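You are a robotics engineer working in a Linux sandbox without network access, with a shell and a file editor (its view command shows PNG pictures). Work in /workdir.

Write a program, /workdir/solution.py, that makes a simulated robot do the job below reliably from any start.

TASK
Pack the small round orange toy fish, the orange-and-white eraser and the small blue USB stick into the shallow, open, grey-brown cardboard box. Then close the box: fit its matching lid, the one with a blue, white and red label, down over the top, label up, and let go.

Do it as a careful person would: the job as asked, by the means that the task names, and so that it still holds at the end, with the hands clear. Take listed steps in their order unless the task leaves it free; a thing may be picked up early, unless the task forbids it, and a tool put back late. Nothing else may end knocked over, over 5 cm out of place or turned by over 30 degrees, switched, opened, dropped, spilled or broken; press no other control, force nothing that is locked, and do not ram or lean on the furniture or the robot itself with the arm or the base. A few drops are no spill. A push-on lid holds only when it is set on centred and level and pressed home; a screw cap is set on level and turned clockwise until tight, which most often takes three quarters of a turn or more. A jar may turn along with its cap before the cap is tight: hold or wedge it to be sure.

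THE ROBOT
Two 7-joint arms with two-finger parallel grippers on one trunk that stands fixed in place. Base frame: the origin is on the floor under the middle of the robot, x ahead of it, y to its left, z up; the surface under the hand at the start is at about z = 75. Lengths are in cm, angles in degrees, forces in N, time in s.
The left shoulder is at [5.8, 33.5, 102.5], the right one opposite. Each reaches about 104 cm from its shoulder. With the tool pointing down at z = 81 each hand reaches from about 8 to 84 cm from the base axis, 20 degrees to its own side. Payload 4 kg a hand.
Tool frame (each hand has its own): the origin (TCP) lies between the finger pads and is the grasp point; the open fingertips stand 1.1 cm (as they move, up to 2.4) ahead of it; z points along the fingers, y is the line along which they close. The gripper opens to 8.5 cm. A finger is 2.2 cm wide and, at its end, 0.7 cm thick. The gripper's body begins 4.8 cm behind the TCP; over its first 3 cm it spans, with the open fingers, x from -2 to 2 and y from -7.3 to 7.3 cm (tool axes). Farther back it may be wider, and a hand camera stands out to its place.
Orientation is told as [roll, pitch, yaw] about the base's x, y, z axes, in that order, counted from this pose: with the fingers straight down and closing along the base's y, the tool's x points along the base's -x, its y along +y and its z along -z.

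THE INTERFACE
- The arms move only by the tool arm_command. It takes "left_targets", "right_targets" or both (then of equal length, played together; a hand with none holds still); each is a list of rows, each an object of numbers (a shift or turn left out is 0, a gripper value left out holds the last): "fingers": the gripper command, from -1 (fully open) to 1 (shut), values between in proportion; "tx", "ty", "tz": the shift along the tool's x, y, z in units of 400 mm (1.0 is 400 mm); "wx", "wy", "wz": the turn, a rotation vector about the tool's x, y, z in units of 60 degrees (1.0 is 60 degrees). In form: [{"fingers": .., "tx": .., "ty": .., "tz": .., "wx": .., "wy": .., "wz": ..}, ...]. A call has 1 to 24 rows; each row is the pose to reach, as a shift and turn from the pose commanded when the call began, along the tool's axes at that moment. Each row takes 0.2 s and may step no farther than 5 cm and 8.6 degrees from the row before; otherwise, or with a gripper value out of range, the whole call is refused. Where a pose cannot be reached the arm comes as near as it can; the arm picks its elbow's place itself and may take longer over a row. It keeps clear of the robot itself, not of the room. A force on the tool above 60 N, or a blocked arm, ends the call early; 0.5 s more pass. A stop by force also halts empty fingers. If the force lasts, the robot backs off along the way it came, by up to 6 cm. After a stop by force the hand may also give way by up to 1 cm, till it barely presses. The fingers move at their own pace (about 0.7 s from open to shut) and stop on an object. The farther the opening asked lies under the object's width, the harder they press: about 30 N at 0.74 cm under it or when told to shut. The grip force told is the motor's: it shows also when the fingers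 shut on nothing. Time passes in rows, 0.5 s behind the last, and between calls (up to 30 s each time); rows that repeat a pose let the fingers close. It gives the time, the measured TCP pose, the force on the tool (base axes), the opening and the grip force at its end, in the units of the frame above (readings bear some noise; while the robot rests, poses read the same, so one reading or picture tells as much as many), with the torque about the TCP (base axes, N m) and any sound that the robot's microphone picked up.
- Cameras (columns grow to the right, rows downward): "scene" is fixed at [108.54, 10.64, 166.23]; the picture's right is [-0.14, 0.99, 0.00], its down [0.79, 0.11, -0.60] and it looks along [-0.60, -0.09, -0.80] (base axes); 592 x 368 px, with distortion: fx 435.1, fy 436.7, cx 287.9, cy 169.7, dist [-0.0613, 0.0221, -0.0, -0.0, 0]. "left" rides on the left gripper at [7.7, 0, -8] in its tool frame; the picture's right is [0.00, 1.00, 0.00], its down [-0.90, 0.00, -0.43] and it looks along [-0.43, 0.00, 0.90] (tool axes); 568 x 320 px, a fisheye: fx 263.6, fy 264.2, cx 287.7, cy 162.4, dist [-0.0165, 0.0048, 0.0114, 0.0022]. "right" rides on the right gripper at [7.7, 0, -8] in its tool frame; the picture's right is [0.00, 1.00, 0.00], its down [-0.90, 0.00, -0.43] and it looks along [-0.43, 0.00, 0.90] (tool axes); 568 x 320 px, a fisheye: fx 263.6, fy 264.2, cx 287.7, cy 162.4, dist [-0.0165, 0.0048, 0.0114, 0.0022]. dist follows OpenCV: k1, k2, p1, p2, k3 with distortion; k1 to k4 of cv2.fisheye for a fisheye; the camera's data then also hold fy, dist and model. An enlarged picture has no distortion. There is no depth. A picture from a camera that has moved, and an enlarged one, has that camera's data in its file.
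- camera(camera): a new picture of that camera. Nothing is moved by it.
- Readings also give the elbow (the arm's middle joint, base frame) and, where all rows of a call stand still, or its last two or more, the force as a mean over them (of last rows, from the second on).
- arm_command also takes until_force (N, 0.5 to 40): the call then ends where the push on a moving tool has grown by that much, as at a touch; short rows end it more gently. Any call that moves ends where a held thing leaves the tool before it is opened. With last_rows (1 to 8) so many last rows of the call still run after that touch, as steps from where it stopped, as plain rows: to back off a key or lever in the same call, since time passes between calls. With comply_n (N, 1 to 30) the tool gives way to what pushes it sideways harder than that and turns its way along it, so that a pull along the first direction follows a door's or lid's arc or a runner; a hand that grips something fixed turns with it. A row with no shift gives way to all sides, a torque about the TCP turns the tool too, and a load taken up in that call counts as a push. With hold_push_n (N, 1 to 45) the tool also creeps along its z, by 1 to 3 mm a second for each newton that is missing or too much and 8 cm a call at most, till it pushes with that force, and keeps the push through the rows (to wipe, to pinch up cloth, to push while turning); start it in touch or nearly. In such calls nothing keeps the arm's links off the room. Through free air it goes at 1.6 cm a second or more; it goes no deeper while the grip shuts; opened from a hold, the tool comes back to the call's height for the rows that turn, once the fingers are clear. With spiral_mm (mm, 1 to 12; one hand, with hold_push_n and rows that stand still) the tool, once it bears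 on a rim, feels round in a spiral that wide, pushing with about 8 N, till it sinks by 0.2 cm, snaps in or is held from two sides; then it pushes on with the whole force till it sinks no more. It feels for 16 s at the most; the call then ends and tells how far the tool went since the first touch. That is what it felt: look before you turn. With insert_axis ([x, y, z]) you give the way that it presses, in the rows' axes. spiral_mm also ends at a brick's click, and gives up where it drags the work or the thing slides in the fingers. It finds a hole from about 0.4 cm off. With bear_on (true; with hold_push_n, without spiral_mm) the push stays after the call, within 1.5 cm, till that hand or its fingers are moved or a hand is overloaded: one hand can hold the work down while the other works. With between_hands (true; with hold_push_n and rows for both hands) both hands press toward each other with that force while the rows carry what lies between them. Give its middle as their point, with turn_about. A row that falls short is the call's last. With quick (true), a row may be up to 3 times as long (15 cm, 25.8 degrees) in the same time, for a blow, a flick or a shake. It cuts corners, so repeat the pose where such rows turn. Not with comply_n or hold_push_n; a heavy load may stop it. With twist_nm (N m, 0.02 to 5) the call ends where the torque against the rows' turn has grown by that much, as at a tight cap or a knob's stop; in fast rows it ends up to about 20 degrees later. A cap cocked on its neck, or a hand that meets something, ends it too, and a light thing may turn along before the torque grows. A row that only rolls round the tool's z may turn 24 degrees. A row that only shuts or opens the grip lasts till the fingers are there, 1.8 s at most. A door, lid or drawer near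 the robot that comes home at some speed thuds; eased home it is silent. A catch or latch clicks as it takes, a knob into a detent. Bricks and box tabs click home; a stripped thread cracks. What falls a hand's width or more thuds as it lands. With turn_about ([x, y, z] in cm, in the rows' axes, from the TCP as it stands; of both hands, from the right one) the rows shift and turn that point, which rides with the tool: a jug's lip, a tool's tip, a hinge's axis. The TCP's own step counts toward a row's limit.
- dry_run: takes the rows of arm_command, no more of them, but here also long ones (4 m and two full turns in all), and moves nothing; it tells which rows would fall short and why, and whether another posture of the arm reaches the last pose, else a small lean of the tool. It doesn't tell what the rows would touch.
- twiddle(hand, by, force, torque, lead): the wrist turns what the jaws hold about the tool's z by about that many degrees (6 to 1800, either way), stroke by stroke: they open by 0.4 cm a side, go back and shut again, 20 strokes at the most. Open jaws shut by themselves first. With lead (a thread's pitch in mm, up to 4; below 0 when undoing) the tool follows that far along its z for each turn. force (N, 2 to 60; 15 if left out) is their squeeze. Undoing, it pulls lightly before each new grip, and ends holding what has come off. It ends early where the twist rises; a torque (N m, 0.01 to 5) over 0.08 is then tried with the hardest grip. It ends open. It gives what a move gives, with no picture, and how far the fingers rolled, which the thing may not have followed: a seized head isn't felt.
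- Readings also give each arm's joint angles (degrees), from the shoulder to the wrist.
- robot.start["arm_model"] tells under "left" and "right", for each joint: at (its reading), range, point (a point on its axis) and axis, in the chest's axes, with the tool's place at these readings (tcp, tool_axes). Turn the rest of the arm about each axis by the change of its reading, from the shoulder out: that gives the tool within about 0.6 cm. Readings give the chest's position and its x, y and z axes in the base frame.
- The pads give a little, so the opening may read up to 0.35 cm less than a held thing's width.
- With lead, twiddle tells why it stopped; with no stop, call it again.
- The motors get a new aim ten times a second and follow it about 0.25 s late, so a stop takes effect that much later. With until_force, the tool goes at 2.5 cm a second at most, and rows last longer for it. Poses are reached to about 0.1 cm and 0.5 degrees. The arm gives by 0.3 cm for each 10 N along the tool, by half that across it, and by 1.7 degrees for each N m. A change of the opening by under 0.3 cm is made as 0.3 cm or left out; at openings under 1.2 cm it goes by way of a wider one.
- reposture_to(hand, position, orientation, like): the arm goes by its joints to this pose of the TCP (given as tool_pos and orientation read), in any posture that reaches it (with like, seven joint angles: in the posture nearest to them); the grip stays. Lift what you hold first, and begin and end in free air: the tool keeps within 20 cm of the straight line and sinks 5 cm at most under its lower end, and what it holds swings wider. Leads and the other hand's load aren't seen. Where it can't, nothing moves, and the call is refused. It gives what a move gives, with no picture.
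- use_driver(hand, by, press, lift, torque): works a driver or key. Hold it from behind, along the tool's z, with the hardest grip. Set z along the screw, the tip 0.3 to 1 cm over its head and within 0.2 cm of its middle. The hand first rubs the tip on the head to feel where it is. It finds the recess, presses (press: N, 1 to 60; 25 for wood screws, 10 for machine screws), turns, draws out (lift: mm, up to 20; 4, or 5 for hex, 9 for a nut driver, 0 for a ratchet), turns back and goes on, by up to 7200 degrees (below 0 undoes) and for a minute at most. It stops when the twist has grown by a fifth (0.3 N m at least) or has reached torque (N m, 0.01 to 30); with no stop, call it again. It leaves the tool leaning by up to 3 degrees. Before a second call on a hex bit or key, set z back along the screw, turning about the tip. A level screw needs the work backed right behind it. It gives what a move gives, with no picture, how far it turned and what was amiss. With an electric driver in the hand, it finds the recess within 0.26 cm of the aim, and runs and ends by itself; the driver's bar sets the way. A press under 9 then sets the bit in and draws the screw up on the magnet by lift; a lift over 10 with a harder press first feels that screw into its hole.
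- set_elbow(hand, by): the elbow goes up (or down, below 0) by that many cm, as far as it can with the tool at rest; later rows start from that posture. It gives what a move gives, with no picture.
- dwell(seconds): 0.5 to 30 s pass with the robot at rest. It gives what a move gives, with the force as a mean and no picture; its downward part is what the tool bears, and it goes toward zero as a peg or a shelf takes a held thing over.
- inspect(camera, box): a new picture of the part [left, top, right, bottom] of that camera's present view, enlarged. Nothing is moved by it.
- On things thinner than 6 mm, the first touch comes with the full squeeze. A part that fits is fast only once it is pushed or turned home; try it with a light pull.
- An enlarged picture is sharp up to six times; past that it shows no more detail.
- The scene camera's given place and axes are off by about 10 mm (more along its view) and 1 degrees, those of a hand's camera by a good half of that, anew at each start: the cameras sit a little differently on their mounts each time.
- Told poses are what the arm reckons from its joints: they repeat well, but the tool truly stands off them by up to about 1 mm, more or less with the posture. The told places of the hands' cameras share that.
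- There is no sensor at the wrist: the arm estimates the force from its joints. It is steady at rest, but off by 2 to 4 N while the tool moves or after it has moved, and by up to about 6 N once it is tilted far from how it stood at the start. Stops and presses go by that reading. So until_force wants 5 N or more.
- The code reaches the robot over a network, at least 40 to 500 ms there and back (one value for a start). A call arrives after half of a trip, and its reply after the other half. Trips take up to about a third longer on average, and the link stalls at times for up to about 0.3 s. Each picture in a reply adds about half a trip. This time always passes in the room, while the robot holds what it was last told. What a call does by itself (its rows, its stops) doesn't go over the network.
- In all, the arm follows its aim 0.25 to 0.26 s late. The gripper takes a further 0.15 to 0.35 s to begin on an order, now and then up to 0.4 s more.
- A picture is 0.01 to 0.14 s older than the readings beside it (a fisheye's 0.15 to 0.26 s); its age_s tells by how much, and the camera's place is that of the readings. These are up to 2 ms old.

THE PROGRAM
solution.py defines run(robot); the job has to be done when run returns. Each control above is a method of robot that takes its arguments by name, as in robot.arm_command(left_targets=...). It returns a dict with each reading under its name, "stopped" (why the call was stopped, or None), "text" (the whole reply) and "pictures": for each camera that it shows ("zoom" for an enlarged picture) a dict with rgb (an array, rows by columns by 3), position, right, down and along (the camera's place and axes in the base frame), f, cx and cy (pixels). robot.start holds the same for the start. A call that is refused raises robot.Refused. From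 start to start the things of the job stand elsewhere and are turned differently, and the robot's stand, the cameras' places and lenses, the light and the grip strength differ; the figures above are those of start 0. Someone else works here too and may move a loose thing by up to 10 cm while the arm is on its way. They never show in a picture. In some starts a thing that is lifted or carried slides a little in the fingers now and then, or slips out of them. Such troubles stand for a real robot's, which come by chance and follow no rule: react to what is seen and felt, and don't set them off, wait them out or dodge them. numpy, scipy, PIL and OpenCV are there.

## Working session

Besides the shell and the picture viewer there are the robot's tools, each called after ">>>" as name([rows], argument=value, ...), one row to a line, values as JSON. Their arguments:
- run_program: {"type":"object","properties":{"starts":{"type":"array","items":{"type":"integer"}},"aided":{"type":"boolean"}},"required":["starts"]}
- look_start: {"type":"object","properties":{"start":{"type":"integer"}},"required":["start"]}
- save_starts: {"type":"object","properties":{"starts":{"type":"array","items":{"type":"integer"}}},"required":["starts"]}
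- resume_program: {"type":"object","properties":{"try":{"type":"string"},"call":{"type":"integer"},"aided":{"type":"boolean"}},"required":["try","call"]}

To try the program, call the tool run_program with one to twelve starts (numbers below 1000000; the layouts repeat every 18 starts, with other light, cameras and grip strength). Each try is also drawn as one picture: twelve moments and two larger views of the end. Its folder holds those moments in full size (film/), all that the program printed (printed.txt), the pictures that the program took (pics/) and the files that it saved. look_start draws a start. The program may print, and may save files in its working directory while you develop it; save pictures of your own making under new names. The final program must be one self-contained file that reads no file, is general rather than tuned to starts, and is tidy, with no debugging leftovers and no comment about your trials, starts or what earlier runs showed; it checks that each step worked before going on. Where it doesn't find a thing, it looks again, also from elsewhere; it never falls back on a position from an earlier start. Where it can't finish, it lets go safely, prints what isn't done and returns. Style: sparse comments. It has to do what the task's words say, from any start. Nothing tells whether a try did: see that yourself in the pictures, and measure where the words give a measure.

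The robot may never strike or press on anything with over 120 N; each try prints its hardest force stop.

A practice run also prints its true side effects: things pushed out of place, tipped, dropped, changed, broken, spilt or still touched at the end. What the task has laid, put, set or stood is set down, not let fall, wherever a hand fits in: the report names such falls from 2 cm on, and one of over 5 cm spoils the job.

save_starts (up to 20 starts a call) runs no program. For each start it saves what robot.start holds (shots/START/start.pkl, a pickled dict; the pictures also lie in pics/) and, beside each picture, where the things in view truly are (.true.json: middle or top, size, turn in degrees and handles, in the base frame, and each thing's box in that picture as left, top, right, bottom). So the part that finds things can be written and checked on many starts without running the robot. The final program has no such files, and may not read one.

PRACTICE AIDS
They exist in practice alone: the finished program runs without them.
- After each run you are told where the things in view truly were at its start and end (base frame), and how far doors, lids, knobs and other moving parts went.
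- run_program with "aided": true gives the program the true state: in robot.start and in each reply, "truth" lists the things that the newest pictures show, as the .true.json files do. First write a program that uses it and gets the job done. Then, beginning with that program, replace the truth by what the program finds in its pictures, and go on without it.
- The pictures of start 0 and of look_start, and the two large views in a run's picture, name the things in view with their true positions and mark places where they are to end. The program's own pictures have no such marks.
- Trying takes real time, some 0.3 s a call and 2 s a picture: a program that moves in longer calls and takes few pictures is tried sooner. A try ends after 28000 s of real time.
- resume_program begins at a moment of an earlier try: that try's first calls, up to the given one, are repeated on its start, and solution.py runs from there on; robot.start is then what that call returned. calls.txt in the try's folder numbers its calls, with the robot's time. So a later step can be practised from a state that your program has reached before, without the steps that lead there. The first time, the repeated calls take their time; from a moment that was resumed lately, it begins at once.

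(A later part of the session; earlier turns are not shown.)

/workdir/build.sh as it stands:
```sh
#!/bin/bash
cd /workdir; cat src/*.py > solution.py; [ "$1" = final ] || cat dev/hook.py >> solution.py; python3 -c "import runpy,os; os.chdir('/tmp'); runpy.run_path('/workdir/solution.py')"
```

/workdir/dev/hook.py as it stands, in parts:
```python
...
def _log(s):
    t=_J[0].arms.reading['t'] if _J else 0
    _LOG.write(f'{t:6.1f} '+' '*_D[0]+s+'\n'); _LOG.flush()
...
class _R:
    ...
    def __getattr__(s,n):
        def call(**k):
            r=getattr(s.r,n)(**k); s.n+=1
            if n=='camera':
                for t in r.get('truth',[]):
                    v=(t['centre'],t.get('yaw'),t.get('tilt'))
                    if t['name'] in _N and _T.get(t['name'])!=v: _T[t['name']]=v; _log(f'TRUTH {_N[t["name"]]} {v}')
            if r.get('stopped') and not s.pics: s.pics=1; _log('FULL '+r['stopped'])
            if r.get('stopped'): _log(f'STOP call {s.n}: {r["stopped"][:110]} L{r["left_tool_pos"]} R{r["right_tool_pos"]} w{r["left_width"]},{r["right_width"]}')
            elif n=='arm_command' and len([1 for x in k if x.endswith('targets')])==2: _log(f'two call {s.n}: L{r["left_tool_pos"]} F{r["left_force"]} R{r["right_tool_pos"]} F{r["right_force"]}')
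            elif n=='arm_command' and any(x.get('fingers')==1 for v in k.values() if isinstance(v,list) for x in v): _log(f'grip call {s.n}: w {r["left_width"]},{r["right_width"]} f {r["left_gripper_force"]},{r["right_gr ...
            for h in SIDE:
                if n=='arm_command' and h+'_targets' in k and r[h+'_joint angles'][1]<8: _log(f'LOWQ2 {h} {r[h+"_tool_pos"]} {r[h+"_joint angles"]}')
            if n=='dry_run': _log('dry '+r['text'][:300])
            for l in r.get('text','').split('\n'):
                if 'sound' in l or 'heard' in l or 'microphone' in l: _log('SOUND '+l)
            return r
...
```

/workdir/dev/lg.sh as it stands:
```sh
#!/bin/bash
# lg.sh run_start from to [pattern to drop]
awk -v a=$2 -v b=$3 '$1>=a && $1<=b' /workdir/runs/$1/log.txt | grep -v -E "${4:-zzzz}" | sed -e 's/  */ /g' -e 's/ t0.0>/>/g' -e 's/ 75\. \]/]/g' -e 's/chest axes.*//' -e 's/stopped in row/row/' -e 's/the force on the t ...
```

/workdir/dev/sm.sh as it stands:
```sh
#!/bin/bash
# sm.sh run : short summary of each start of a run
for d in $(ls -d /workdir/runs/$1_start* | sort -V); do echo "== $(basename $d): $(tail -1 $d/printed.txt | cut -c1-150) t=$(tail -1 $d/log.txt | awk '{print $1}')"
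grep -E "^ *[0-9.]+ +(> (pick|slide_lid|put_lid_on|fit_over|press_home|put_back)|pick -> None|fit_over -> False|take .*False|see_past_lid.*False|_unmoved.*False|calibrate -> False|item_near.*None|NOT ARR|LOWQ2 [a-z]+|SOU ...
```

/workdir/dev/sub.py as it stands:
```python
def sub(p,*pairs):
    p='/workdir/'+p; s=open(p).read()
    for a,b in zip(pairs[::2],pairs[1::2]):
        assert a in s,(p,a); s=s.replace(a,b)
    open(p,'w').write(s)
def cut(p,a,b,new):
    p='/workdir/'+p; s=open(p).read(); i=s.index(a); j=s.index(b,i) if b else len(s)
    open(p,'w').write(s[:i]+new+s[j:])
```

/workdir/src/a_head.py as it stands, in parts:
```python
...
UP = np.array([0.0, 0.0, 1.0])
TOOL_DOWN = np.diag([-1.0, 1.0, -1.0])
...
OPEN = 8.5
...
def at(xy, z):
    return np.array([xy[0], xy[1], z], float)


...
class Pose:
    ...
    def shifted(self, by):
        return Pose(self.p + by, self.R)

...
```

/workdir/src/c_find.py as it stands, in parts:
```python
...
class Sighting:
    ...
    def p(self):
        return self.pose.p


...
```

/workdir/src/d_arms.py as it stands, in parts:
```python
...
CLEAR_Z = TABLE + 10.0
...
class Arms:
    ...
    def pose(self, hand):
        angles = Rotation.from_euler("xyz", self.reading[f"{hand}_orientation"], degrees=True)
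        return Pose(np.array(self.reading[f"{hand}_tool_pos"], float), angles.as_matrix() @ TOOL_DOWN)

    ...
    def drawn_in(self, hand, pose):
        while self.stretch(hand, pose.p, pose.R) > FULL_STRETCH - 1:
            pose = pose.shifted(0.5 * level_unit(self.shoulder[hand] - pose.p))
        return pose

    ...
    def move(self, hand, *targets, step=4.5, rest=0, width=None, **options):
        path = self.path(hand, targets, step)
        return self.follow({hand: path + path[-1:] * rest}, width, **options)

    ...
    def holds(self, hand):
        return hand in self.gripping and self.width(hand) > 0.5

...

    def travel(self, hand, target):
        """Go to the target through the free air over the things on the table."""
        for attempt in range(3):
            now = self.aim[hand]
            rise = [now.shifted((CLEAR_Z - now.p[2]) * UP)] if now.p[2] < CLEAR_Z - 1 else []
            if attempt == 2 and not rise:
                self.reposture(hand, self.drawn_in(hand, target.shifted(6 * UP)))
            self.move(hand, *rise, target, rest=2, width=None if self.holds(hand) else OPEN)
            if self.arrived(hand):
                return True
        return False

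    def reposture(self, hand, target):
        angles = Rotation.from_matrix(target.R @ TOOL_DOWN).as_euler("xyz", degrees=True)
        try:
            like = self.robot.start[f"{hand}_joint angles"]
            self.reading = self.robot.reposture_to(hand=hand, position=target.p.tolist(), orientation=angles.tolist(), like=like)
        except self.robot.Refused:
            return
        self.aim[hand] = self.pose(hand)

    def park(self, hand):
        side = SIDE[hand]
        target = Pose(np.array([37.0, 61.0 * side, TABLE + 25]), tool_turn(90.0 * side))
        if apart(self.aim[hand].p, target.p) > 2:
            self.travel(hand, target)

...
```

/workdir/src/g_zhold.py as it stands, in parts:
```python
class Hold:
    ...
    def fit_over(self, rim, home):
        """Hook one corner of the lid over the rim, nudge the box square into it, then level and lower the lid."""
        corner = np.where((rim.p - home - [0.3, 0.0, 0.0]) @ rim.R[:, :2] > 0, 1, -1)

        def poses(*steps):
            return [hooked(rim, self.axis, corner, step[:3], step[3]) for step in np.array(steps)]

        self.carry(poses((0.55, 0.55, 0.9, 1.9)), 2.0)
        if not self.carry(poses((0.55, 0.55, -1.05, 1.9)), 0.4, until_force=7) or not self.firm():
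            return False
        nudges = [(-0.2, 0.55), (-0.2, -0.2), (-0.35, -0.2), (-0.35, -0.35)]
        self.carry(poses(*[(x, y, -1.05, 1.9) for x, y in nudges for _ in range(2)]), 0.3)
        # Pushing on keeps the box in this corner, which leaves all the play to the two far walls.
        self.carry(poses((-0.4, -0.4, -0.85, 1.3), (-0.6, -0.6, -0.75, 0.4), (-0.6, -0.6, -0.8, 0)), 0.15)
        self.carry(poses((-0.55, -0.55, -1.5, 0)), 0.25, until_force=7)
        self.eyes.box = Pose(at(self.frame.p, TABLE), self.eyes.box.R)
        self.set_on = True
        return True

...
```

```bash
cd /workdir; W=210 dev/lg.sh 016_start4 180 280 'ASKEW|TRUTH (fish|era|usb)|locate|dry|deliver'; dev/lg.sh 016_start4 0 70 | grep -E 'LOWQ2|NOT'
```

```text
 189.6 fit_block [[vright29] <[ 57.65 -28.54] y126.1> BOX ROUGH] -> Fit(<[ 57.57 -28.44] y126.1> sh[0.59] sl0.026 good)
 189.6 fit_block [[vright29] <[ 57.5 -28.5] y125.0> BOX ROUGH] -> Fit(<[ 57.57 -28.44] y126.1> sh[0.59] sl0.026 good)
 189.6 plan_lid [ <[ 63.63 -57.08] y87.1> <[ 57.57 -28.44] y126.1> []] -> [0 [<[ 63.63 -57.08] y117.1> <[ 49.63 -47.08] y117.1>]]
 189.6 > slide_lid [ [<[ 63.63 -57.08] y117.1> <[ 49.63 -47.08] y117.1>]]
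 195.2 fit_block [[vright30] <[ 63.63 -57.08] y87.1> LID HELD] -> Fit(<[ 63.59 -57.09 74.98] y87.1 t0.5> sh[0.85] sl0.022 good)
 195.2 fit_block [[vright30] <[ 63.59 -57.09] y87.1> LID KNOWN] -> Fit(<[ 63.6 -57.1] y87.0> sh[0.83] sl0.022 good)
 195.2 lid_unmoved [ [right]] -> True
 196.7 STOP call 93: row 8 (right hand): the force on the tool changed by as much as was asked; the commanded pose now l L[37.0, 60.96, 100.29] R[63.46, -56.94, 77.96] w8.51,8.51
 198.9 touch_lid [ right -138.01] -> 76.86
 207.0 slide_lid -> None
 209.0 TRUTH lid ([50.1, -47.3, 75.9], 117.0, 0)
 209.0 fit_block [[vright31] <[ 49.98 -47.29] y116.8> LID KNOWN] -> Fit(<[ 49.98 -47.29] y116.8> sh[0.78] sl0.024 good)
 218.1 fit_block [[vright34] <[ 57.57 -28.44] y126.1> BOX ROUGH] -> Fit(<[ 57.57 -28.42] y126.1> sh[0.58] sl0.026 good)
 218.1 fit_block [[vright34] <[ 57.5 -28.5] y125.0> BOX ROUGH] -> Fit(<[ 57.57 -28.42] y126.1> sh[0.58] sl0.026 good)
 218.1 plan_lid [ <[ 49.98 -47.29] y116.8> <[ 57.57 -28.42] y126.1> []] -> [0 []]
 218.1 > put_lid_on [ 0]
 227.3 fit_block [[vleft35 vright36] <[ 49.98 -47.29] y116.8> LID HELD] -> Fit(<[ 50. -47.35 75.03] y116.8 t0.9> sh[0.67 0.73] sl0.018 good)
 227.3 fit_block [[vleft35 vright36] <[ 50. -47.35] y116.8> LID KNOWN] -> Fit(<[ 50. -47.36] y116.8> sh[0.62 0.74] sl0.018 good)
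 227.3 lid_unmoved [ left=1 right=-1] -> True
 227.3 two call 109: L[44.85, -36.47, 79.78] F[-0.1, 1.2, -0.2] R[55.26, -58.06, 79.77] F[-1.5, 0.0, -0.3]
 229.7 two call 110: L[44.85, -36.44, 76.76] F[0.1, 3.1, -0.7] R[55.29, -58.05, 76.78] F[-1.1, -0.5, -0.5]
 231.5 two call 111: L[45.41, -37.8, 76.73] F[-4.8, 11.0, 2.5] R[54.71, -57.04, 76.96] F[2.5, -8.9, -1.0]
 233.3 take [] -> True
 233.3 two call 112: L[45.41, -37.72, 81.65] F[-4.1, 8.2, 0.3] R[54.66, -57.02, 82.12] F[2.7, -8.5, -2.2]
 234.6 two call 113: L[45.84, -23.77, 81.75] F[-4.8, 8.6, -0.4] R[58.05, -41.33, 82.14] F[3.4, -8.2, -1.9]
 236.8 TRUTH lid ([51.9, -32.5, 81.2], 126.0, 1)
 236.8 TRUTH lid ([51.9, -32.5, 81.1], 126.0, 1)
 236.8 fit_block [[vleft37 vright38] <[ 51.92 -32.55 80.2 ] y126.1> LID HELD] -> Fit(<[ 52. -32.74 80.2 ] y126.1 t0.8> sh[0.7 0.53] sl0.014 good)
 236.8 fit_block [[vleft37 vright38] <[ 57.57 -28.42] y126.1> BOX KNOWN] -> Fit(<[ 57.52 -28.48] y126.4> sh[0.44 0.7 ] sl0.037 good)
 236.8 fit_block [[vleft37 vright38] <[ 57.57 -28.42] y126.1> BOX ROUGH] -> Fit(<[ 57.52 -28.48] y126.5> sh[0.44 0.7 ] sl0.037 good)
 236.8 see_past_lid [ ] -> True
 236.8 > fit_over [ <[ 57.52 -28.48 78.8 ] y126.4> [ 57.52 -28.48]]
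 236.8 two call 116: L[50.37, -19.47, 82.14] F[-3.4, 7.4, -1.1] R[62.49, -36.98, 84.35] F[2.8, -6.5, -0.6]
 239.4 two call 117: L[50.39, -19.48, 80.18] F[-3.6, 6.7, 0.5] R[62.48, -36.99, 82.43] F[3.5, -6.2, 0.5]
 241.0 two call 118: L[51.64, -19.61, 80.16] F[-4.9, 6.1, 0.5] R[63.77, -37.15, 82.4] F[0.9, -6.7, 0.3]
 244.0 two call 119: L[52.33, -19.69, 79.7] F[-6.2, 7.7, -0.7] R[64.69, -37.16, 80.16] F[3.5, -7.0, 3.3]
 247.1 two call 120: L[52.33, -19.68, 79.1] F[-5.0, 8.0, -0.3] R[64.67, -37.2, 79.52] F[3.3, -6.3, 5.8]
 248.4 fit_over -> True
 248.4 two call 121: L[51.52, -18.79, 79.25] F[1.5, 2.1, 0.2] R[65.28, -37.92, 78.97] F[-2.1, -0.1, -2.4]
 249.9 two call 122: L[51.53, -18.83, 88.37] F[0.3, 2.7, -0.1] R[65.29, -37.95, 87.96] F[-2.6, 0.3, -2.2]
 251.2 put_lid_on -> True
 258.8 TRUTH box ([58.5, -28.5, 76.9], 126.0, 0)
 258.8 TRUTH lid ([58.5, -28.4, 78.9], 126.0, 5)
 258.8 plan_lid [ <[ 58.43 -28.43 77.96] y126.6 t5.2> <[ 58.5 -28.63] y126.4> []] -> [0 []]
 258.8 > put_lid_on [ 0]
 267.9 fit_block [[vleft40 vright41] <[ 58.43 -28.43 77.96] y126.6 t5.2> LID HELD] -> Fit(<[ 58.49 -28.48 78.04] y126.4 t4.7> sh[0.79 0.61] sl0.018 good)
 267.9 lid_unmoved [ left=1 right=-1] -> True
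 267.9 two call 131: L[51.47, -18.6, 81.9] F[0.8, 3.2, 3.2] R[65.31, -37.96, 83.73] F[-1.6, -0.6, 0.4]
 270.2 two call 132: L[51.44, -18.55, 78.84] F[0.2, 2.3, 0.8] R[65.34, -37.95, 80.77] F[-0.6, -1.2, -0.5]
 272.0 two call 133: L[52.19, -19.68, 78.88] F[-5.2, 8.0, 2.3] R[64.53, -37.06, 80.88] F[3.5, -5.6, -1.2]
 273.8 take [] -> True
 273.8 two call 134: L[52.26, -19.68, 82.0] F[-4.2, 9.2, -0.2] R[64.65, -37.14, 82.54] F[3.8, -7.5, -1.8]
 274.6 two call 135: L[46.62, -24.04, 81.77] F[-4.2, 7.9, 1.1] R[59.06, -41.48, 82.15] F[2.8, -6.9, -1.4]
 276.3 TRUTH lid ([52.8, -32.8, 81.1], 126.0, 1)
 276.3 fit_block [[vleft42 vright43] <[ 52.87 -32.78 80.2 ] y126.4> LID HELD] -> Fit(<[ 52.88 -32.98 80.12] y126.6 t0.9> sh[0.7 0.52] sl0.015 good)
 276.3 fit_block [[vleft42 vright43] <[ 58.5 -28.63] y126.4> BOX KNOWN] -> Fit(<[ 58.42 -28.57] y126.6> sh[0.48 0.71] sl0.037 good)
 276.3 fit_block [[vleft42 vright43] <[ 58.5 -28.63] y126.4> BOX ROUGH] -> Fit(<[ 58.42 -28.57] y126.5> sh[0.49 0.7 ] sl0.037 good)
 276.3 see_past_lid [ ] -> True
 276.3 > fit_over [ <[ 58.42 -28.57 78.8 ] y126.5> [ 57.52 -28.48]]
 276.3 two call 138: L[53.28, -19.75, 84.47] F[-7.1, 10.0, 2.3] R[65.42, -37.19, 82.3] F[3.8, -7.8, -3.4]
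 279.2 two call 139: L[53.32, -19.75, 82.43] F[-7.4, 10.5, 3.3] R[65.42, -37.18, 80.29] F[4.2, -8.2, -2.6]
 8.6 LOWQ2 right [60.21, -55.87, 93.52] [134.0, -40.2, 145.2, 77.4, 22.2, 59.9, 4.8]
 14.0 LOWQ2 right [61.17, -56.6, 92.81] [136.1, -41.2, 147.8, 76.1, 22.6, 59.1, -2.8]
 15.2 LOWQ2 right [60.14, -54.32, 92.8] [139.1, -38.6, 148.4, 80.8, 26.3, 57.5, -28.3]
 17.4 LOWQ2 right [57.89, -57.3, 92.79] [120.0, -51.5, 120.5, 73.0, 35.0, 72.8, 57.3]
 20.9 LOWQ2 right [66.27, -55.05, 93.42] [136.3, -63.5, 109.9, 48.8, 54.6, 91.8, 135.9]
 24.3 LOWQ2 right [65.03, -58.61, 93.02] [138.4, -66.9, 111.0, 36.5, 55.2, 100.4, 144.5]
 26.5 LOWQ2 right [37.03, -60.98, 100.01] [88.3, -34.8, 103.3, 96.0, 34.8, 77.7, 99.5]
 56.6 LOWQ2 right [47.49, -8.14, 88.71] [167.7, -42.2, 123.1, 99.4, 33.1, 52.9, 36.0]
 60.2 LOWQ2 right [47.52, -3.71, 85.66] [175.2, -71.8, 90.3, 90.5, 71.0, 89.6, 111.5]
 64.0 LOWQ2 right [47.51, -3.71, 85.64] [175.3, -71.8, 90.4, 90.2, 70.8, 89.6, 111.6]
 64.8 NOT ARRIVED right <[47.52 -3.17 85.28] y27.9> <[47.51 -3.71 85.64] y17.0 t0.9> q[175.3, -71.8, 90.4, 90.2, 70.8, 89.6, 111.6] 
 64.8 LOWQ2 right [47.61, -3.67, 85.5] [175.2, -72.0, 90.2, 90.7, 71.6, 89.5, 113.9]
 65.8 LOWQ2 right [47.61, -3.66, 85.5] [175.2, -72.0, 90.2, 90.7, 71.6, 89.5, 113.9]
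 66.7 NOT ARRIVED right <[47.52 -3.17 85.28] y27.9> <[47.61 -3.66 85.5 ] y19.7 t0.5> q[175.2, -72.0, 90.2, 90.7, 71.6, 89.5, 113.9] 
```

```bash
cd /workdir/dev; python3 - <<'E'
from sub import *
cut('src/d_arms.py','    def travel(','    def park','''    def travel(self, hand, target):
        """Go to the target through the free air over the things on the table."""
        for attempt in range(3):
            now = self.aim[hand]
            rise = [now.shifted((CLEAR_Z - now.p[2]) * UP)] if now.p[2] < CLEAR_Z - 1 else []
            self.move(hand, *rise, target, rest=2, width=None if self.holds(hand) else OPEN)
            arrived, flipped = self.arrived(hand), self.reading[f"{hand}_joint angles"][1] < 0
            if attempt == 2 or arrived and not flipped:
                return arrived
            if attempt == 1 or flipped:
                self.reposture(hand, target)

    def reposture(self, hand, target):
        """Take up the usual posture, well over the target. One with the shoulder flipped runs into joint limits."""
        start, end = (self.drawn_in(hand, Pose(at(pose.p, max(pose.p[2], CLEAR_Z + 10)), pose.R)) for pose in (self.aim[hand], target))
        self.move(hand, start)
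        angles = Rotation.from_matrix(end.R @ TOOL_DOWN).as_euler("xyz", degrees=True)
        like = [0, 30, 0, 80, 0, 70, self.reading[f"{hand}_joint angles"][6]]
        try:
            self.reading = self.robot.reposture_to(hand=hand, position=end.p.tolist(), orientation=angles.tolist(), like=like)
        except self.robot.Refused:
            return
        self.aim[hand] = self.pose(hand) if self.reading["stopped"] else end

''')
sub('src/g_zhold.py','[(-0.2, 0.55), (-0.2, -0.2), (-0.35, -0.2), (-0.35, -0.35)]','[(-0.35, 0.55), (-0.35, -0.3), (-0.55, -0.3), (-0.55, -0.5)]',
'poses((-0.4, -0.4, -0.85, 1.3), (-0.6, -0.6, -0.75, 0.4), (-0.6, -0.6, -0.8, 0))','poses((-0.65, -0.6, -0.85, 1.3), (-0.9, -0.8, -0.75, 0.4), (-0.9, -0.8, -0.8, 0))',
'poses((-0.55, -0.55, -1.5, 0))','poses((-0.85, -0.75, -1.5, 0))')
sub('dev/hook.py',"            if n=='dry_run'","""            if n=='reposture_to': _log(f'REPOSTURE {k} {r[k["hand"]+"_joint angles"]} {r[k["hand"]+"_tool_pos"]}')
            if n=='dry_run'""")
sub('dev/sm.sh','LOWQ2 [a-z]+|','REPOSTURE|STOP.*left the tool|','if (s ~ /LOWQ2/) gsub(/\\[.*/,"",s);','if (s ~ /REPOST/) s="REPOST"; if (s ~ /STOP/) s="SLIP";')
E
cd ..; ./build.sh; python3 - <<'E'
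import pickle
for s in range(0,18,3):
    d=pickle.load(open(f'/workdir/shots/{s}/start.pkl','rb')); print(s,d['left_joint angles'],d['right_joint angles'],d['right_tool_pos'])
E
```

```text
0 [-17.1, 28.4, -36.4, 82.0, 17.1, 75.0, 159.7] [-17.6, 19.4, -55.8, 88.0, 16.4, 81.1, 140.9] [42.36, -17.74, 106.7]
3 [-2.6, 21.5, -43.4, 83.5, 14.8, 80.8, 139.0] [-25.6, 31.0, -60.1, 88.1, 27.4, 76.8, 142.5] [48.79, -23.9, 100.97]
6 [-5.8, 20.0, -44.3, 85.5, 14.0, 80.2, 140.9] [-40.8, 34.3, -81.5, 86.6, 34.0, 88.1, 139.7] [46.49, -28.24, 105.95]
9 [-25.9, 25.3, -57.7, 78.8, 21.2, 87.2, 149.8] [10.0, 20.5, -28.2, 79.4, 9.6, 82.3, 142.1] [44.57, -11.37, 107.02]
12 [-16.2, 26.9, -48.4, 80.2, 20.0, 81.7, 147.8] [-28.4, 32.8, -65.0, 88.6, 30.2, 77.9, 140.4] [48.62, -24.34, 100.97]
15 [0.1, 29.8, -33.5, 77.7, 16.4, 77.1, 146.4] [-17.8, 30.9, -55.1, 81.3, 25.3, 80.8, 142.5] [50.19, -20.87, 103.15]
```

>>> run_program(starts=[4,6,7,8,9,10,11], aided=true)

```text
start 4: the program ran to its end; ended at 266 s after 128 calls; force stops 0; side effects: none; picture: runs/017_start4/film.png
truly, at the start (base frame, cm): toy fish middle [47.6, -3.1, 76.5], turned 120.0 degrees; flat cardboard box middle [57.6, -28.4, 76.9], turned 126.0 degrees; eraser middle [63.4, -10.0, 75.6], turned -13.0 degrees; usb stick middle [77.1, 28.3, 75.4], turned -70.0 degrees; cardboard box lid middle [63.7, -57.1, 75.9], turned 87.0 degrees; spare power adapter middle [62.0, 18.0, 77.6], turned -90.0 degrees
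truly, at the end (base frame, cm): flat cardboard box middle [58.8, -28.6, 76.9], turned 126.0 degrees; cardboard box lid middle [58.8, -28.5, 78.1], turned 126.0 degrees; studio headphones middle [53.2, 64.5, 79.2], turned -66.0 degrees
truly, parts that move: notebook cover turns from 0 (shut) to 178 (open) degrees: -0 at the start, -0 to -0 on the way, -0 at the end; recorder stop key slides from 0 (shut) to 3 (open) mm: -0 at the start, -0 to -0 on the way, -0 at the end; recorder forward key slides from 0 (shut) to 3 (open) mm: -0 at the start, -0 to -0 on the way, -0 at the end; recorder rewind key slides from 0 (shut) to 3 (open) mm: -0 at the start, -0 to -0 on the way, -0 at the end; recorder play key slides from 0 (shut) to 3 (open) mm: -0 at the start, -0 to -0 on the way, -0 at the end; recorder record key slides from 0 (shut) to 3 (open) mm: -0 at the start, -0 to -0 on the way, -0 at the end; recorder lid turns from 0 (shut) to 95 (open) degrees: -0 at the start, -0 to -0 on the way, -0 at the end; right spring contact slides from 0 (shut) to 3 (open) mm: -0 at the start, -0 to -0 on the way, -0 at the end
Done.

start 6: the program ran to its end; ended at 266 s after 125 calls; force stops 0; side effects: none; picture: runs/017_start6/film.png
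truly, at the start (base frame, cm): toy fish middle [63.5, 24.8, 76.5], turned -15.0 degrees; flat cardboard box middle [59.4, -16.4, 76.9], turned 83.0 degrees; eraser middle [55.6, 11.5, 75.6], turned -10.0 degrees; usb stick middle [77.1, 28.3, 75.4], turned -70.0 degrees; cardboard box lid middle [51.4, -60.3, 75.9], turned 107.0 degrees; spare power adapter middle [62.0, 18.0, 77.6], turned -90.0 degrees; patch lead plug middle [74.7, 19.8, 75.5], turned -171.0 degrees; patch lead middle [74.3, 7.9, 75.3]; cassette middle [76.5, -15.0, 75.6], turned -87.0 degrees
truly, at the end (base frame, cm): flat cardboard box middle [60.4, -15.5, 76.9], turned 83.0 degrees; eraser middle [61.5, -19.0, 76.0], turned -12.0 degrees; usb stick middle [62.6, -13.8, 75.8], turned 37.0 degrees; cardboard box lid middle [60.3, -15.5, 78.1], turned 83.0 degrees; studio headphones middle [53.2, 64.5, 79.2], turned -66.0 degrees
truly, parts that move: notebook cover turns from 0 (shut) to 178 (open) degrees: -0 at the start, -0 to -0 on the way, -0 at the end; recorder stop key slides from 0 (shut) to 3 (open) mm: -0 at the start, -0 to -0 on the way, -0 at the end; recorder forward key slides from 0 (shut) to 3 (open) mm: -0 at the start, -0 to -0 on the way, -0 at the end; recorder rewind key slides from 0 (shut) to 3 (open) mm: -0 at the start, -0 to -0 on the way, -0 at the end; recorder play key slides from 0 (shut) to 3 (open) mm: -0 at the start, -0 to -0 on the way, -0 at the end; recorder record key slides from 0 (shut) to 3 (open) mm: -0 at the start, -0 to -0 on the way, -0 at the end; recorder lid turns from 0 (shut) to 95 (open) degrees: -0 at the start, -0 to -0 on the way, -0 at the end; tape head slides from 0 (shut) to 3 (open) mm: -0 at the start, -0 to -0 on the way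, -0 at the end
Done.

start 7: the program ran to its end; ended at 263 s after 123 calls; force stops 0; side effects: none; picture: runs/017_start7/film.png
truly, at the start (base frame, cm): toy fish middle [41.5, 24.7, 76.5], turned -99.0 degrees; flat cardboard box middle [52.7, -5.2, 76.9], turned -136.0 degrees; eraser middle [48.8, 23.6, 75.6], turned -135.0 degrees; usb stick middle [72.1, 33.3, 75.4], turned -70.0 degrees; cardboard box lid middle [52.7, -30.7, 75.9], turned -51.0 degrees; spare power adapter middle [57.0, 23.0, 77.6], turned -90.0 degrees; patch lead plug middle [69.7, 24.8, 75.5], turned -171.0 degrees; recorder record key middle [75.5, 13.4, 80.6], slid to -0.0 (shut 0.0, open 0.3); patch lead middle [69.3, 12.9, 75.3]; recorder play key middle [75.5, 10.7, 80.6], slid to -0.0 (shut 0.0, open 0.3); recorder rewind key middle [75.5, 8.0, 80.6], slid to -0.0 (shut 0.0, open 0.3); recorder forward key middle [75.5, 5.3, 80.6], slid to -0.0 (shut 0.0, open 0.3); patch lead plug middle [68.1, 0.7, 75.5], turned -11.0 degrees; recorder stop key middle [75.5, 2.6, 80.6], slid to -0.0 (shut 0.0, open 0.3); cassette middle [71.5, -10.0, 75.6], turned -87.0 degrees; recorder lid middle [82.7, 8.0, 80.8], turned to -0.0 degrees (shut 0.0, open 95.0)
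truly, at the end (base frame, cm): flat cardboard box middle [54.0, -5.3, 76.9], turned -136.0 degrees; cardboard box lid middle [53.9, -5.2, 78.1], turned 44.0 degrees; studio headphones middle [48.2, 69.5, 79.2], turned -66.0 degrees; pencil middle [69.0, -70.0, 75.4], turned -87.0 degrees
truly, parts that move: recorder record key slides from 0 (shut) to 3 (open) mm: -0 at the start, -0 to -0 on the way, -0 at the end; recorder play key slides from 0 (shut) to 3 (open) mm: -0 at the start, -0 to -0 on the way, -0 at the end; recorder rewind key slides from 0 (shut) to 3 (open) mm: -0 at the start, -0 to -0 on the way, -0 at the end; recorder forward key slides from 0 (shut) to 3 (open) mm: -0 at the start, -0 to -0 on the way, -0 at the end; recorder stop key slides from 0 (shut) to 3 (open) mm: -0 at the start, -0 to -0 on the way, -0 at the end; recorder lid turns from 0 (shut) to 95 (open) degrees: -0 at the start, -0 to -0 on the way, -0 at the end; tape head slides from 0 (shut) to 3 (open) mm: -0 at the start, -0 to -0 on the way, -0 at the end
Done.

start 8: the program ran to its end; ended at 159 s after 79 calls; force stops 0; side effects: none; picture: runs/017_start8/film.png
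truly, at the start (base frame, cm): toy fish middle [54.8, 31.0, 76.5], turned -122.0 degrees; flat cardboard box middle [58.3, -0.6, 76.9], turned 79.0 degrees; eraser middle [58.3, 13.3, 75.6], turned -30.0 degrees; usb stick middle [72.1, 33.3, 75.4], turned -70.0 degrees; cardboard box lid middle [54.3, -45.2, 75.9], turned 46.0 degrees; spare power adapter middle [57.0, 23.0, 77.6], turned -90.0 degrees; patch lead plug middle [69.7, 24.8, 75.5], turned -171.0 degrees; cassette middle [71.5, -10.0, 75.6], turned -87.0 degrees; patch lead plug middle [68.1, 0.7, 75.5], turned -11.0 degrees; recorder record key middle [75.5, 13.4, 80.6], slid to -0.0 (shut 0.0, open 0.3); patch lead middle [69.3, 12.9, 75.3]; recorder stop key middle [75.5, 2.6, 80.6], slid to -0.0 (shut 0.0, open 0.3); recorder play key middle [75.5, 10.7, 80.6], slid to -0.0 (shut 0.0, open 0.3); recorder forward key middle [75.5, 5.3, 80.6], slid to -0.0 (shut 0.0, open 0.3); recorder rewind key middle [75.5, 8.0, 80.6], slid to -0.0 (shut 0.0, open 0.3)
truly, at the end (base frame, cm): toy fish middle [58.6, -6.9, 76.9], turned 168.0 degrees; flat cardboard box middle [58.5, -0.6, 76.9], turned 78.0 degrees; eraser middle [58.4, 12.9, 75.6], turned -38.0 degrees; usb stick middle [72.1, 33.3, 75.4], turned -70.0 degrees; cardboard box lid middle [54.3, -45.2, 75.9], turned 46.0 degrees; studio headphones middle [48.2, 69.5, 79.2], turned -66.0 degrees; pencil middle [69.0, -70.0, 75.4], turned -87.0 degrees; wireless headset middle [70.7, 75.4, 79.0], turned -66.0 degrees
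truly, parts that move: recorder record key slides from 0 (shut) to 3 (open) mm: -0 at the start, -0 to -0 on the way, -0 at the end; recorder stop key slides from 0 (shut) to 3 (open) mm: -0 at the start, -0 to -0 on the way, -0 at the end; recorder play key slides from 0 (shut) to 3 (open) mm: -0 at the start, -0 to -0 on the way, -0 at the end; recorder forward key slides from 0 (shut) to 3 (open) mm: -0 at the start, -0 to -0 on the way, -0 at the end; recorder rewind key slides from 0 (shut) to 3 (open) mm: -0 at the start, -0 to -0 on the way, -0 at the end; right spring contact slides from 0 (shut) to 3 (open) mm: -0 at the start, -0 to -0 on the way, -0 at the end; notebook cover turns from 0 (shut) to 178 (open) degrees: -0 at the start, -0 to -0 on the way, -0 at the end; recorder lid turns from 0 (shut) to 95 (open) degrees: -0 at the start, -0 to -0 on the way, -0 at the end
Stopped: the eraser can't be set down in the box
Not done: the eraser is not packed; the USB stick is not packed; the box is not closed.

start 9: the program ran to its end; ended at 257 s after 119 calls; force stops 0; side effects: none; picture: runs/017_start9/film.png
truly, at the start (base frame, cm): toy fish middle [60.6, 30.1, 76.5], turned 130.0 degrees; flat cardboard box middle [54.5, -2.3, 76.9], turned 5.0 degrees; eraser middle [55.3, 11.0, 75.6], turned -131.0 degrees; usb stick middle [72.1, 33.3, 75.4], turned -70.0 degrees; cardboard box lid middle [48.4, -26.5, 75.9], turned -45.0 degrees; spare power adapter middle [57.0, 23.0, 77.6], turned -90.0 degrees; patch lead plug middle [69.7, 24.8, 75.5], turned -171.0 degrees; recorder record key middle [75.5, 13.4, 80.6], slid to -0.0 (shut 0.0, open 0.3); patch lead middle [69.3, 12.9, 75.3]; cassette middle [71.5, -10.0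, 75.6], turned -87.0 degrees; patch lead plug middle [68.1, 0.7, 75.5], turned -11.0 degrees; recorder play key middle [75.5, 10.7, 80.6], slid to -0.0 (shut 0.0, open 0.3); recorder rewind key middle [75.5, 8.0, 80.6], slid to -0.0 (shut 0.0, open 0.3); recorder stop key middle [75.5, 2.6, 80.6], slid to -0.0 (shut 0.0, open 0.3); recorder forward key middle [75.5, 5.3, 80.6], slid to -0.0 (shut 0.0, open 0.3)
truly, at the end (base frame, cm): flat cardboard box middle [55.7, -3.4, 76.9], turned 5.0 degrees; cardboard box lid middle [55.7, -3.3, 78.1], turned 5.0 degrees; studio headphones middle [48.2, 69.5, 79.2], turned -66.0 degrees; vape pen middle [45.9, 88.2, 75.6], turned 68.0 degrees; vape mouthpiece middle [50.9, 86.2, 75.6], turned 68.0 degrees; pencil middle [69.0, -70.0, 75.4], turned -87.0 degrees; wireless headset middle [70.7, 75.4, 79.0], turned -66.0 degrees
truly, parts that move: recorder record key slides from 0 (shut) to 3 (open) mm: -0 at the start, -0 to -0 on the way, -0 at the end; recorder play key slides from 0 (shut) to 3 (open) mm: -0 at the start, -0 to -0 on the way, -0 at the end; recorder rewind key slides from 0 (shut) to 3 (open) mm: -0 at the start, -0 to -0 on the way, -0 at the end; recorder stop key slides from 0 (shut) to 3 (open) mm: -0 at the start, -0 to -0 on the way, -0 at the end; recorder forward key slides from 0 (shut) to 3 (open) mm: -0 at the start, -0 to -0 on the way, -0 at the end; recorder lid turns from 0 (shut) to 95 (open) degrees: -0 at the start, -0 to -0 on the way, -0 at the end; tape head slides from 0 (shut) to 3 (open) mm: -0 at the start, -0 to -0 on the way, -0 at the end
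Done.

start 10: the program ran to its end; ended at 333 s after 155 calls; force stops 0; side effects: card box was pushed out of place; picture: runs/017_start10/film.png
truly, at the start (base frame, cm): toy fish middle [58.2, 4.4, 76.5], turned 135.0 degrees; flat cardboard box middle [45.5, -16.8, 76.9], turned -51.0 degrees; eraser middle [42.9, 20.9, 75.6], turned -5.0 degrees; usb stick middle [67.1, 38.3, 75.4], turned -70.0 degrees; cardboard box lid middle [53.1, -40.4, 75.9], turned 174.0 degrees; spare power adapter middle [52.0, 28.0, 77.6], turned -90.0 degrees; recorder record key middle [70.5, 18.4, 80.6], slid to -0.0 (shut 0.0, open 0.3); recorder play key middle [70.5, 15.7, 80.6], slid to -0.0 (shut 0.0, open 0.3); recorder rewind key middle [70.5, 13.0, 80.6], slid to -0.0 (shut 0.0, open 0.3); recorder forward key middle [70.5, 10.3, 80.6], slid to -0.0 (shut 0.0, open 0.3); patch lead middle [64.3, 17.9, 75.3]; recorder stop key middle [70.5, 7.6, 80.6], slid to -0.0 (shut 0.0, open 0.3); patch lead plug middle [63.1, 5.7, 75.5], turned -11.0 degrees; patch lead plug middle [64.7, 29.8, 75.5], turned -171.0 degrees; recorder lid middle [77.7, 13.0, 80.8], turned to -0.0 degrees (shut 0.0, open 95.0); cassette middle [66.5, -5.0, 75.6], turned -87.0 degrees
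truly, at the end (base frame, cm): toy fish middle [44.0, -20.6, 76.9], turned 126.0 degrees; flat cardboard box middle [43.8, -25.7, 76.9], turned -64.0 degrees; eraser middle [47.3, -28.5, 76.0], turned -13.0 degrees; usb stick middle [40.1, -22.6, 75.8], turned -104.0 degrees; cardboard box lid middle [44.5, -36.8, 78.2], turned 164.0 degrees; studio headphones middle [43.2, 74.5, 79.2], turned -66.0 degrees; pencil middle [64.0, -65.0, 75.4], turned -87.0 degrees; wireless headset middle [65.7, 80.4, 79.0], turned -66.0 degrees; spare power adapter middle [52.0, 28.0, 77.6], turned -90.0 degrees; sponge middle [69.0, -45.0, 76.6]
truly, parts that move: recorder record key slides from 0 (shut) to 3 (open) mm: -0 at the start, -0 to -0 on the way, -0 at the end; recorder play key slides from 0 (shut) to 3 (open) mm: -0 at the start, -0 to -0 on the way, -0 at the end; recorder rewind key slides from 0 (shut) to 3 (open) mm: -0 at the start, -0 to -0 on the way, -0 at the end; recorder forward key slides from 0 (shut) to 3 (open) mm: -0 at the start, -0 to -0 on the way, -0 at the end; recorder stop key slides from 0 (shut) to 3 (open) mm: -0 at the start, -0 to -0 on the way, -0 at the end; recorder lid turns from 0 (shut) to 95 (open) degrees: -0 at the start, -0 to -0 on the way, -0 at the end; right spring contact slides from 0 (shut) to 3 (open) mm: -0 at the start, -0 to -0 on the way, -0 at the end; left spring contact slides from 0 (shut) to 3 (open) mm: -0 at the start, -0 to -0 on the way, -0 at the end
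Stopped: there is no room to take the lid with both hands
Not done: the box is not closed.

start 11: the program ran to its end; ended at 238 s after 122 calls; force stops 0; side effects: none; picture: runs/017_start11/film.png
truly, at the start (base frame, cm): toy fish middle [54.2, 13.9, 76.5], turned -32.0 degrees; flat cardboard box middle [50.6, -5.6, 76.9], turned -81.0 degrees; eraser middle [47.3, 28.9, 75.6], turned 29.0 degrees; usb stick middle [72.1, 38.3, 75.4], turned -70.0 degrees; cardboard box lid middle [49.8, -28.6, 75.9], turned -171.0 degrees; spare power adapter middle [57.0, 28.0, 77.6], turned -90.0 degrees; patch lead middle [69.3, 17.9, 75.3]; recorder record key middle [75.5, 18.4, 80.6], slid to -0.0 (shut 0.0, open 0.3); patch lead plug middle [69.7, 29.8, 75.5], turned -171.0 degrees; recorder play key middle [75.5, 15.7, 80.6], slid to -0.0 (shut 0.0, open 0.3); recorder rewind key middle [75.5, 13.0, 80.6], slid to -0.0 (shut 0.0, open 0.3); recorder forward key middle [75.5, 10.3, 80.6], slid to -0.0 (shut 0.0, open 0.3); patch lead plug middle [68.1, 5.7, 75.5], turned -11.0 degrees; recorder stop key middle [75.5, 7.6, 80.6], slid to -0.0 (shut 0.0, open 0.3); recorder lid middle [82.7, 13.0, 80.8], turned to -0.0 degrees (shut 0.0, open 95.0); cassette middle [71.5, -5.0, 75.6], turned -87.0 degrees
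truly, at the end (base frame, cm): toy fish middle [54.1, -12.7, 76.9], turned 10.0 degrees; flat cardboard box middle [51.7, -6.8, 76.9], turned -81.0 degrees; eraser middle [52.7, -2.0, 76.0], turned 49.0 degrees; cardboard box lid middle [51.8, -6.7, 78.1], turned 99.0 degrees; studio headphones middle [48.2, 74.5, 79.2], turned -66.0 degrees; pencil middle [69.0, -65.0, 75.4], turned -87.0 degrees; wireless headset middle [70.7, 80.4, 79.0], turned -66.0 degrees; spare power adapter middle [57.0, 28.0, 77.6], turned -90.0 degrees
truly, parts that move: recorder record key slides from 0 (shut) to 3 (open) mm: -0 at the start, -0 to -0 on the way, -0 at the end; recorder play key slides from 0 (shut) to 3 (open) mm: -0 at the start, -0 to -0 on the way, -0 at the end; recorder rewind key slides from 0 (shut) to 3 (open) mm: -0 at the start, -0 to -0 on the way, -0 at the end; recorder forward key slides from 0 (shut) to 3 (open) mm: -0 at the start, -0 to -0 on the way, -0 at the end; recorder stop key slides from 0 (shut) to 3 (open) mm: -0 at the start, -0 to -0 on the way, -0 at the end; recorder lid turns from 0 (shut) to 95 (open) degrees: -0 at the start, -0 to -0 on the way, -0 at the end; right spring contact slides from 0 (shut) to 3 (open) mm: -0 at the start, -0 to -0 on the way, -0 at the end; tape head slides from 0 (shut) to 3 (open) mm: -0 at the start, -0 to -0 on the way, -0 at the end
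Done.
```

```bash
cd /workdir; dev/sm.sh 017; W=200 dev/lg.sh 017_start8 75 160 'ASKEW|locate|dry|deliver|ROUGH|find_item|TRUTH (fish|usb)'
```

```text
== 017_start4: Done. t=262.5
16:REPOST; 69:pick right toy fish ; 101:pick right eraser ; 133:pick left USB stick ; 180:slide_lid [; 208:put_lid_on 0]; 228:fit_over ; 250:press_home []; 
== 017_start6: Done. t=260.8
53:pick left toy fish ; 89:pick right eraser ; 122:pick left USB stick ; 176:slide_lid [; 202:put_lid_on 0]; 224:fit_over ; 247:press_home []; 
== 017_start7: Done. t=257.9
54:pick left toy fish ; 92:pick left eraser ; 124:pick left USB stick ; 172:slide_lid [; 201:put_lid_on 1]; 222:fit_over ; 243:press_home []; 
== 017_start8: Not done: the eraser is not packed; the USB stick is not packed; the box is not closed. t=155.0
54:pick left toy fish ; 86:pick left eraser ; 106: set_down left False; 118: set_down left False; 130: set_down left False; 142: set_down left False; 
== 017_start9: Done. t=250.8
54:pick left toy fish ; 84:pick left eraser ; 113:pick left USB stick ; 164:slide_lid [; 191:put_lid_on 1]; 213:fit_over ; 236:press_home []; 
== 017_start10: Not done: the box is not closed. t=326.4
60:pick left toy fish ; 88:pick left eraser ; 120:pick left USB stick ; 168:slide_lid [; 193:put_lid_on 1]; 205: NOT ARRIVED left ; 220:fit_over ; 229: see_past_lid ] -> False; 229:put_back ]; 245: NOT ARRIVED left ; 252: NOT ARRIVED right ; 254: NOT ARRIVED right ; 255:REPOST; 274:put_lid_on 0]; 296: see_past_lid ] -> False; 296:put_back ]; 314: NOT ARRIVED left ; 324: NOT ARRIVED right ; 
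== 017_start11: Done. t=233.3
49:pick left toy fish ; 77:pick left eraser ; 105:pick left USB stick ; 148:slide_lid [; 175:put_lid_on 0]; 195:fit_over ; 217:press_home []; 223: NOT ARRIVED right ; 
 79.8 set_down [ left <[58.57 -6.79 78.58] y77.0> 2.00] -> True
 79.8 place -> None
 83.0 packed toy fish=S([58.41 -7.18] y-101 m1.0)
 86.2 item_near [ eraser [56.75 13.53]] -> S([57.42 13.85] y-30 m0.5)
 86.2 > pick [ left eraser S([57.42 13.85] y-30 m0.5)]
 86.2 plan_pick [ left eraser S([57.42 13.85] y-30 m0.5) <[58.31 -0.62] y78.3> []] -> G(<[56.66 14.46 77.77] y141.5 t24.0> o3.9 [8.3 2.3])
 88.6 plan_pick [ left eraser S([57.37 13.9 ] y-31 m0.5) <[58.31 -0.62] y78.3> []] -> G(<[56.13 14.72 77.71] y141.0 t12.0> o3.9 [8.3 2.3])
 94.4 grip call 45: w 2.25,8.53 f 34.8,0.0
 96.2 pick -> G(<[56.13 14.72 77.71] y141.0 t12.0> o3.9 [8.3 2.3])
 96.2 > place [ left eraser G(<[56.13 14.72 77.71] y141.0 t12.0> o3.9 [8.3 2.3])]
 97.9 plan_place [ left eraser G(<[56.13 14.72 77.71] y141.0 t12.0> o3.9 [8.3 2.3]) <[58.31 -0.62] y78.3> toy fish=S([58.41 -7.18] y-101 m1.0)] -> <[59.7 3. 78.01] y127.0 t12.0>
 100.8 TRUTH eraser ([61.4, 0.7, 81.9], -54.0, 0)
 100.8 fit_block [[vleft19] <[58.31 -0.62] y78.3> BOX KNOWN] -> Fit(<[58.22 -0.64] y78.5> sh[0.5] sl0.034 good)
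 100.8 box_unmoved [ left] -> True
 100.8 FULL row 4 (left hand): forcees on the row's line, as far along as the tool got
 100.8 STOP call 49: row 4 (left hand): force L[59.71, 2.95, 81.37] R[37.03, -60.97, 99.99] w2.2,8.53
 103.8 STOP call 50: row 2 (left hand): force L[59.72, 2.95, 81.17] R[37.03, -60.98, 99.99] w2.2,8.53
 106.5 set_down [ left <[59.7 3. 78.01] y127.0 t12.0> 2.00] -> False
 108.6 TRUTH eraser ([57.2, 0.0, 90.8], -28.0, 3)
 108.6 plan_place [ left eraser G(<[56.13 14.72 77.71] y141.0 t12.0> o3.9 [8.3 2.3]) <[58.32 -0.63] y78.4> toy fish=S([58.42 -7.19] y-101 m1.0)] -> <[59.06 2.89 78.01] y157.0 t12.0>
 112.5 TRUTH eraser ([61.7, 1.8, 82.1], -23.0, 5)
 112.5 fit_block [[vleft21] <[58.32 -0.63] y78.4> BOX KNOWN] -> Fit(<[58.18 -0.65] y78.6> sh[0.52] sl0.037 good)
 112.5 box_unmoved [ left] -> True
 112.5 STOP call 56: row 5 (left hand): force L[59.13, 2.87, 80.91] R[37.03, -60.97, 99.99] w2.2,8.53
 115.8 STOP call 57: row 2 (left hand): force L[59.09, 2.86, 80.87] R[37.03, -60.97, 99.99] w2.2,8.53
 118.4 set_down [ left <[59.06 2.89 78.01] y157.0 t12.0> 2.00] -> False
 120.3 TRUTH box ([58.4, -0.6, 76.9], 78.0, 0)
 120.3 TRUTH eraser ([57.1, -0.3, 90.7], -13.0, 2)
 120.3 plan_place [ left eraser G(<[56.13 14.72 77.71] y141.0 t12.0> o3.9 [8.3 2.3]) <[58.35 -0.61] y78.0> toy fish=S([58.42 -7.17] y-102 m1.0)] -> <[59.82 3.36 78.01] y-153.0 t12.0>
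 124.6 TRUTH eraser ([62.3, 4.7, 81.8], 27.0, 1)
 124.6 fit_block [[vleft23] <[58.35 -0.61] y78.0> BOX KNOWN] -> Fit(<[58.25 -0.62] y77.4> sh[0.37] sl0.046 good)
 124.6 box_unmoved [ left] -> True
 124.6 STOP call 63: row 4 (left hand): force L[59.79, 3.4, 81.44] R[37.03, -60.97, 99.99] w2.2,8.53
 127.4 STOP call 64: row 3 (left hand): force L[59.91, 3.36, 80.54] R[37.03, -60.98, 99.99] w2.2,8.53
 130.4 set_down [ left <[59.82 3.36 78.01] y-153.0 t12.0> 2.00] -> False
 132.8 TRUTH eraser ([57.1, -0.3, 91.0], -13.0, 10)
 132.8 plan_place [ left eraser G(<[56.13 14.72 77.71] y141.0 t12.0> o3.9 [8.3 2.3]) <[58.42 -0.63] y77.8> toy fish=S([58.45 -7.19] y-102 m1.0)] -> <[59.26 3.11 78.01] y-173.0 t12.0>
 136.7 TRUTH eraser ([62.1, 3.5, 82.3], 7.0, 13)
 136.7 fit_block [[vleft25] <[58.42 -0.63] y77.8> BOX KNOWN] -> Fit(<[58.34 -0.56] y77.4> sh[0.45] sl0.037 good)
 136.7 box_unmoved [ left] -> True
 136.7 STOP call 70: row 5 (left hand): force L[59.19, 3.14, 80.36] R[37.03, -60.97, 99.99] w2.2,8.53
 140.0 STOP call 71: row 2 (left hand): force L[59.31, 3.07, 80.21] R[37.03, -60.97, 99.99] w2.2,8.53
 142.7 set_down [ left <[59.26 3.11 78.01] y-173.0 t12.0> 2.00] -> False
 144.5 TRUTH box ([58.5, -0.6, 76.9], 78.0, 0)
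 144.5 TRUTH eraser ([57.1, -0.3, 91.1], -13.0, 12)
 147.6 STOP call 76: row 7 (left hand): force L[56.11, 14.69, 77.92] R[37.03, -60.97, 99.99] w2.2,8.53
 155.0 set_down [ left <[56.13 14.72 77.71] y141.0 t12.0> inf] -> True
```

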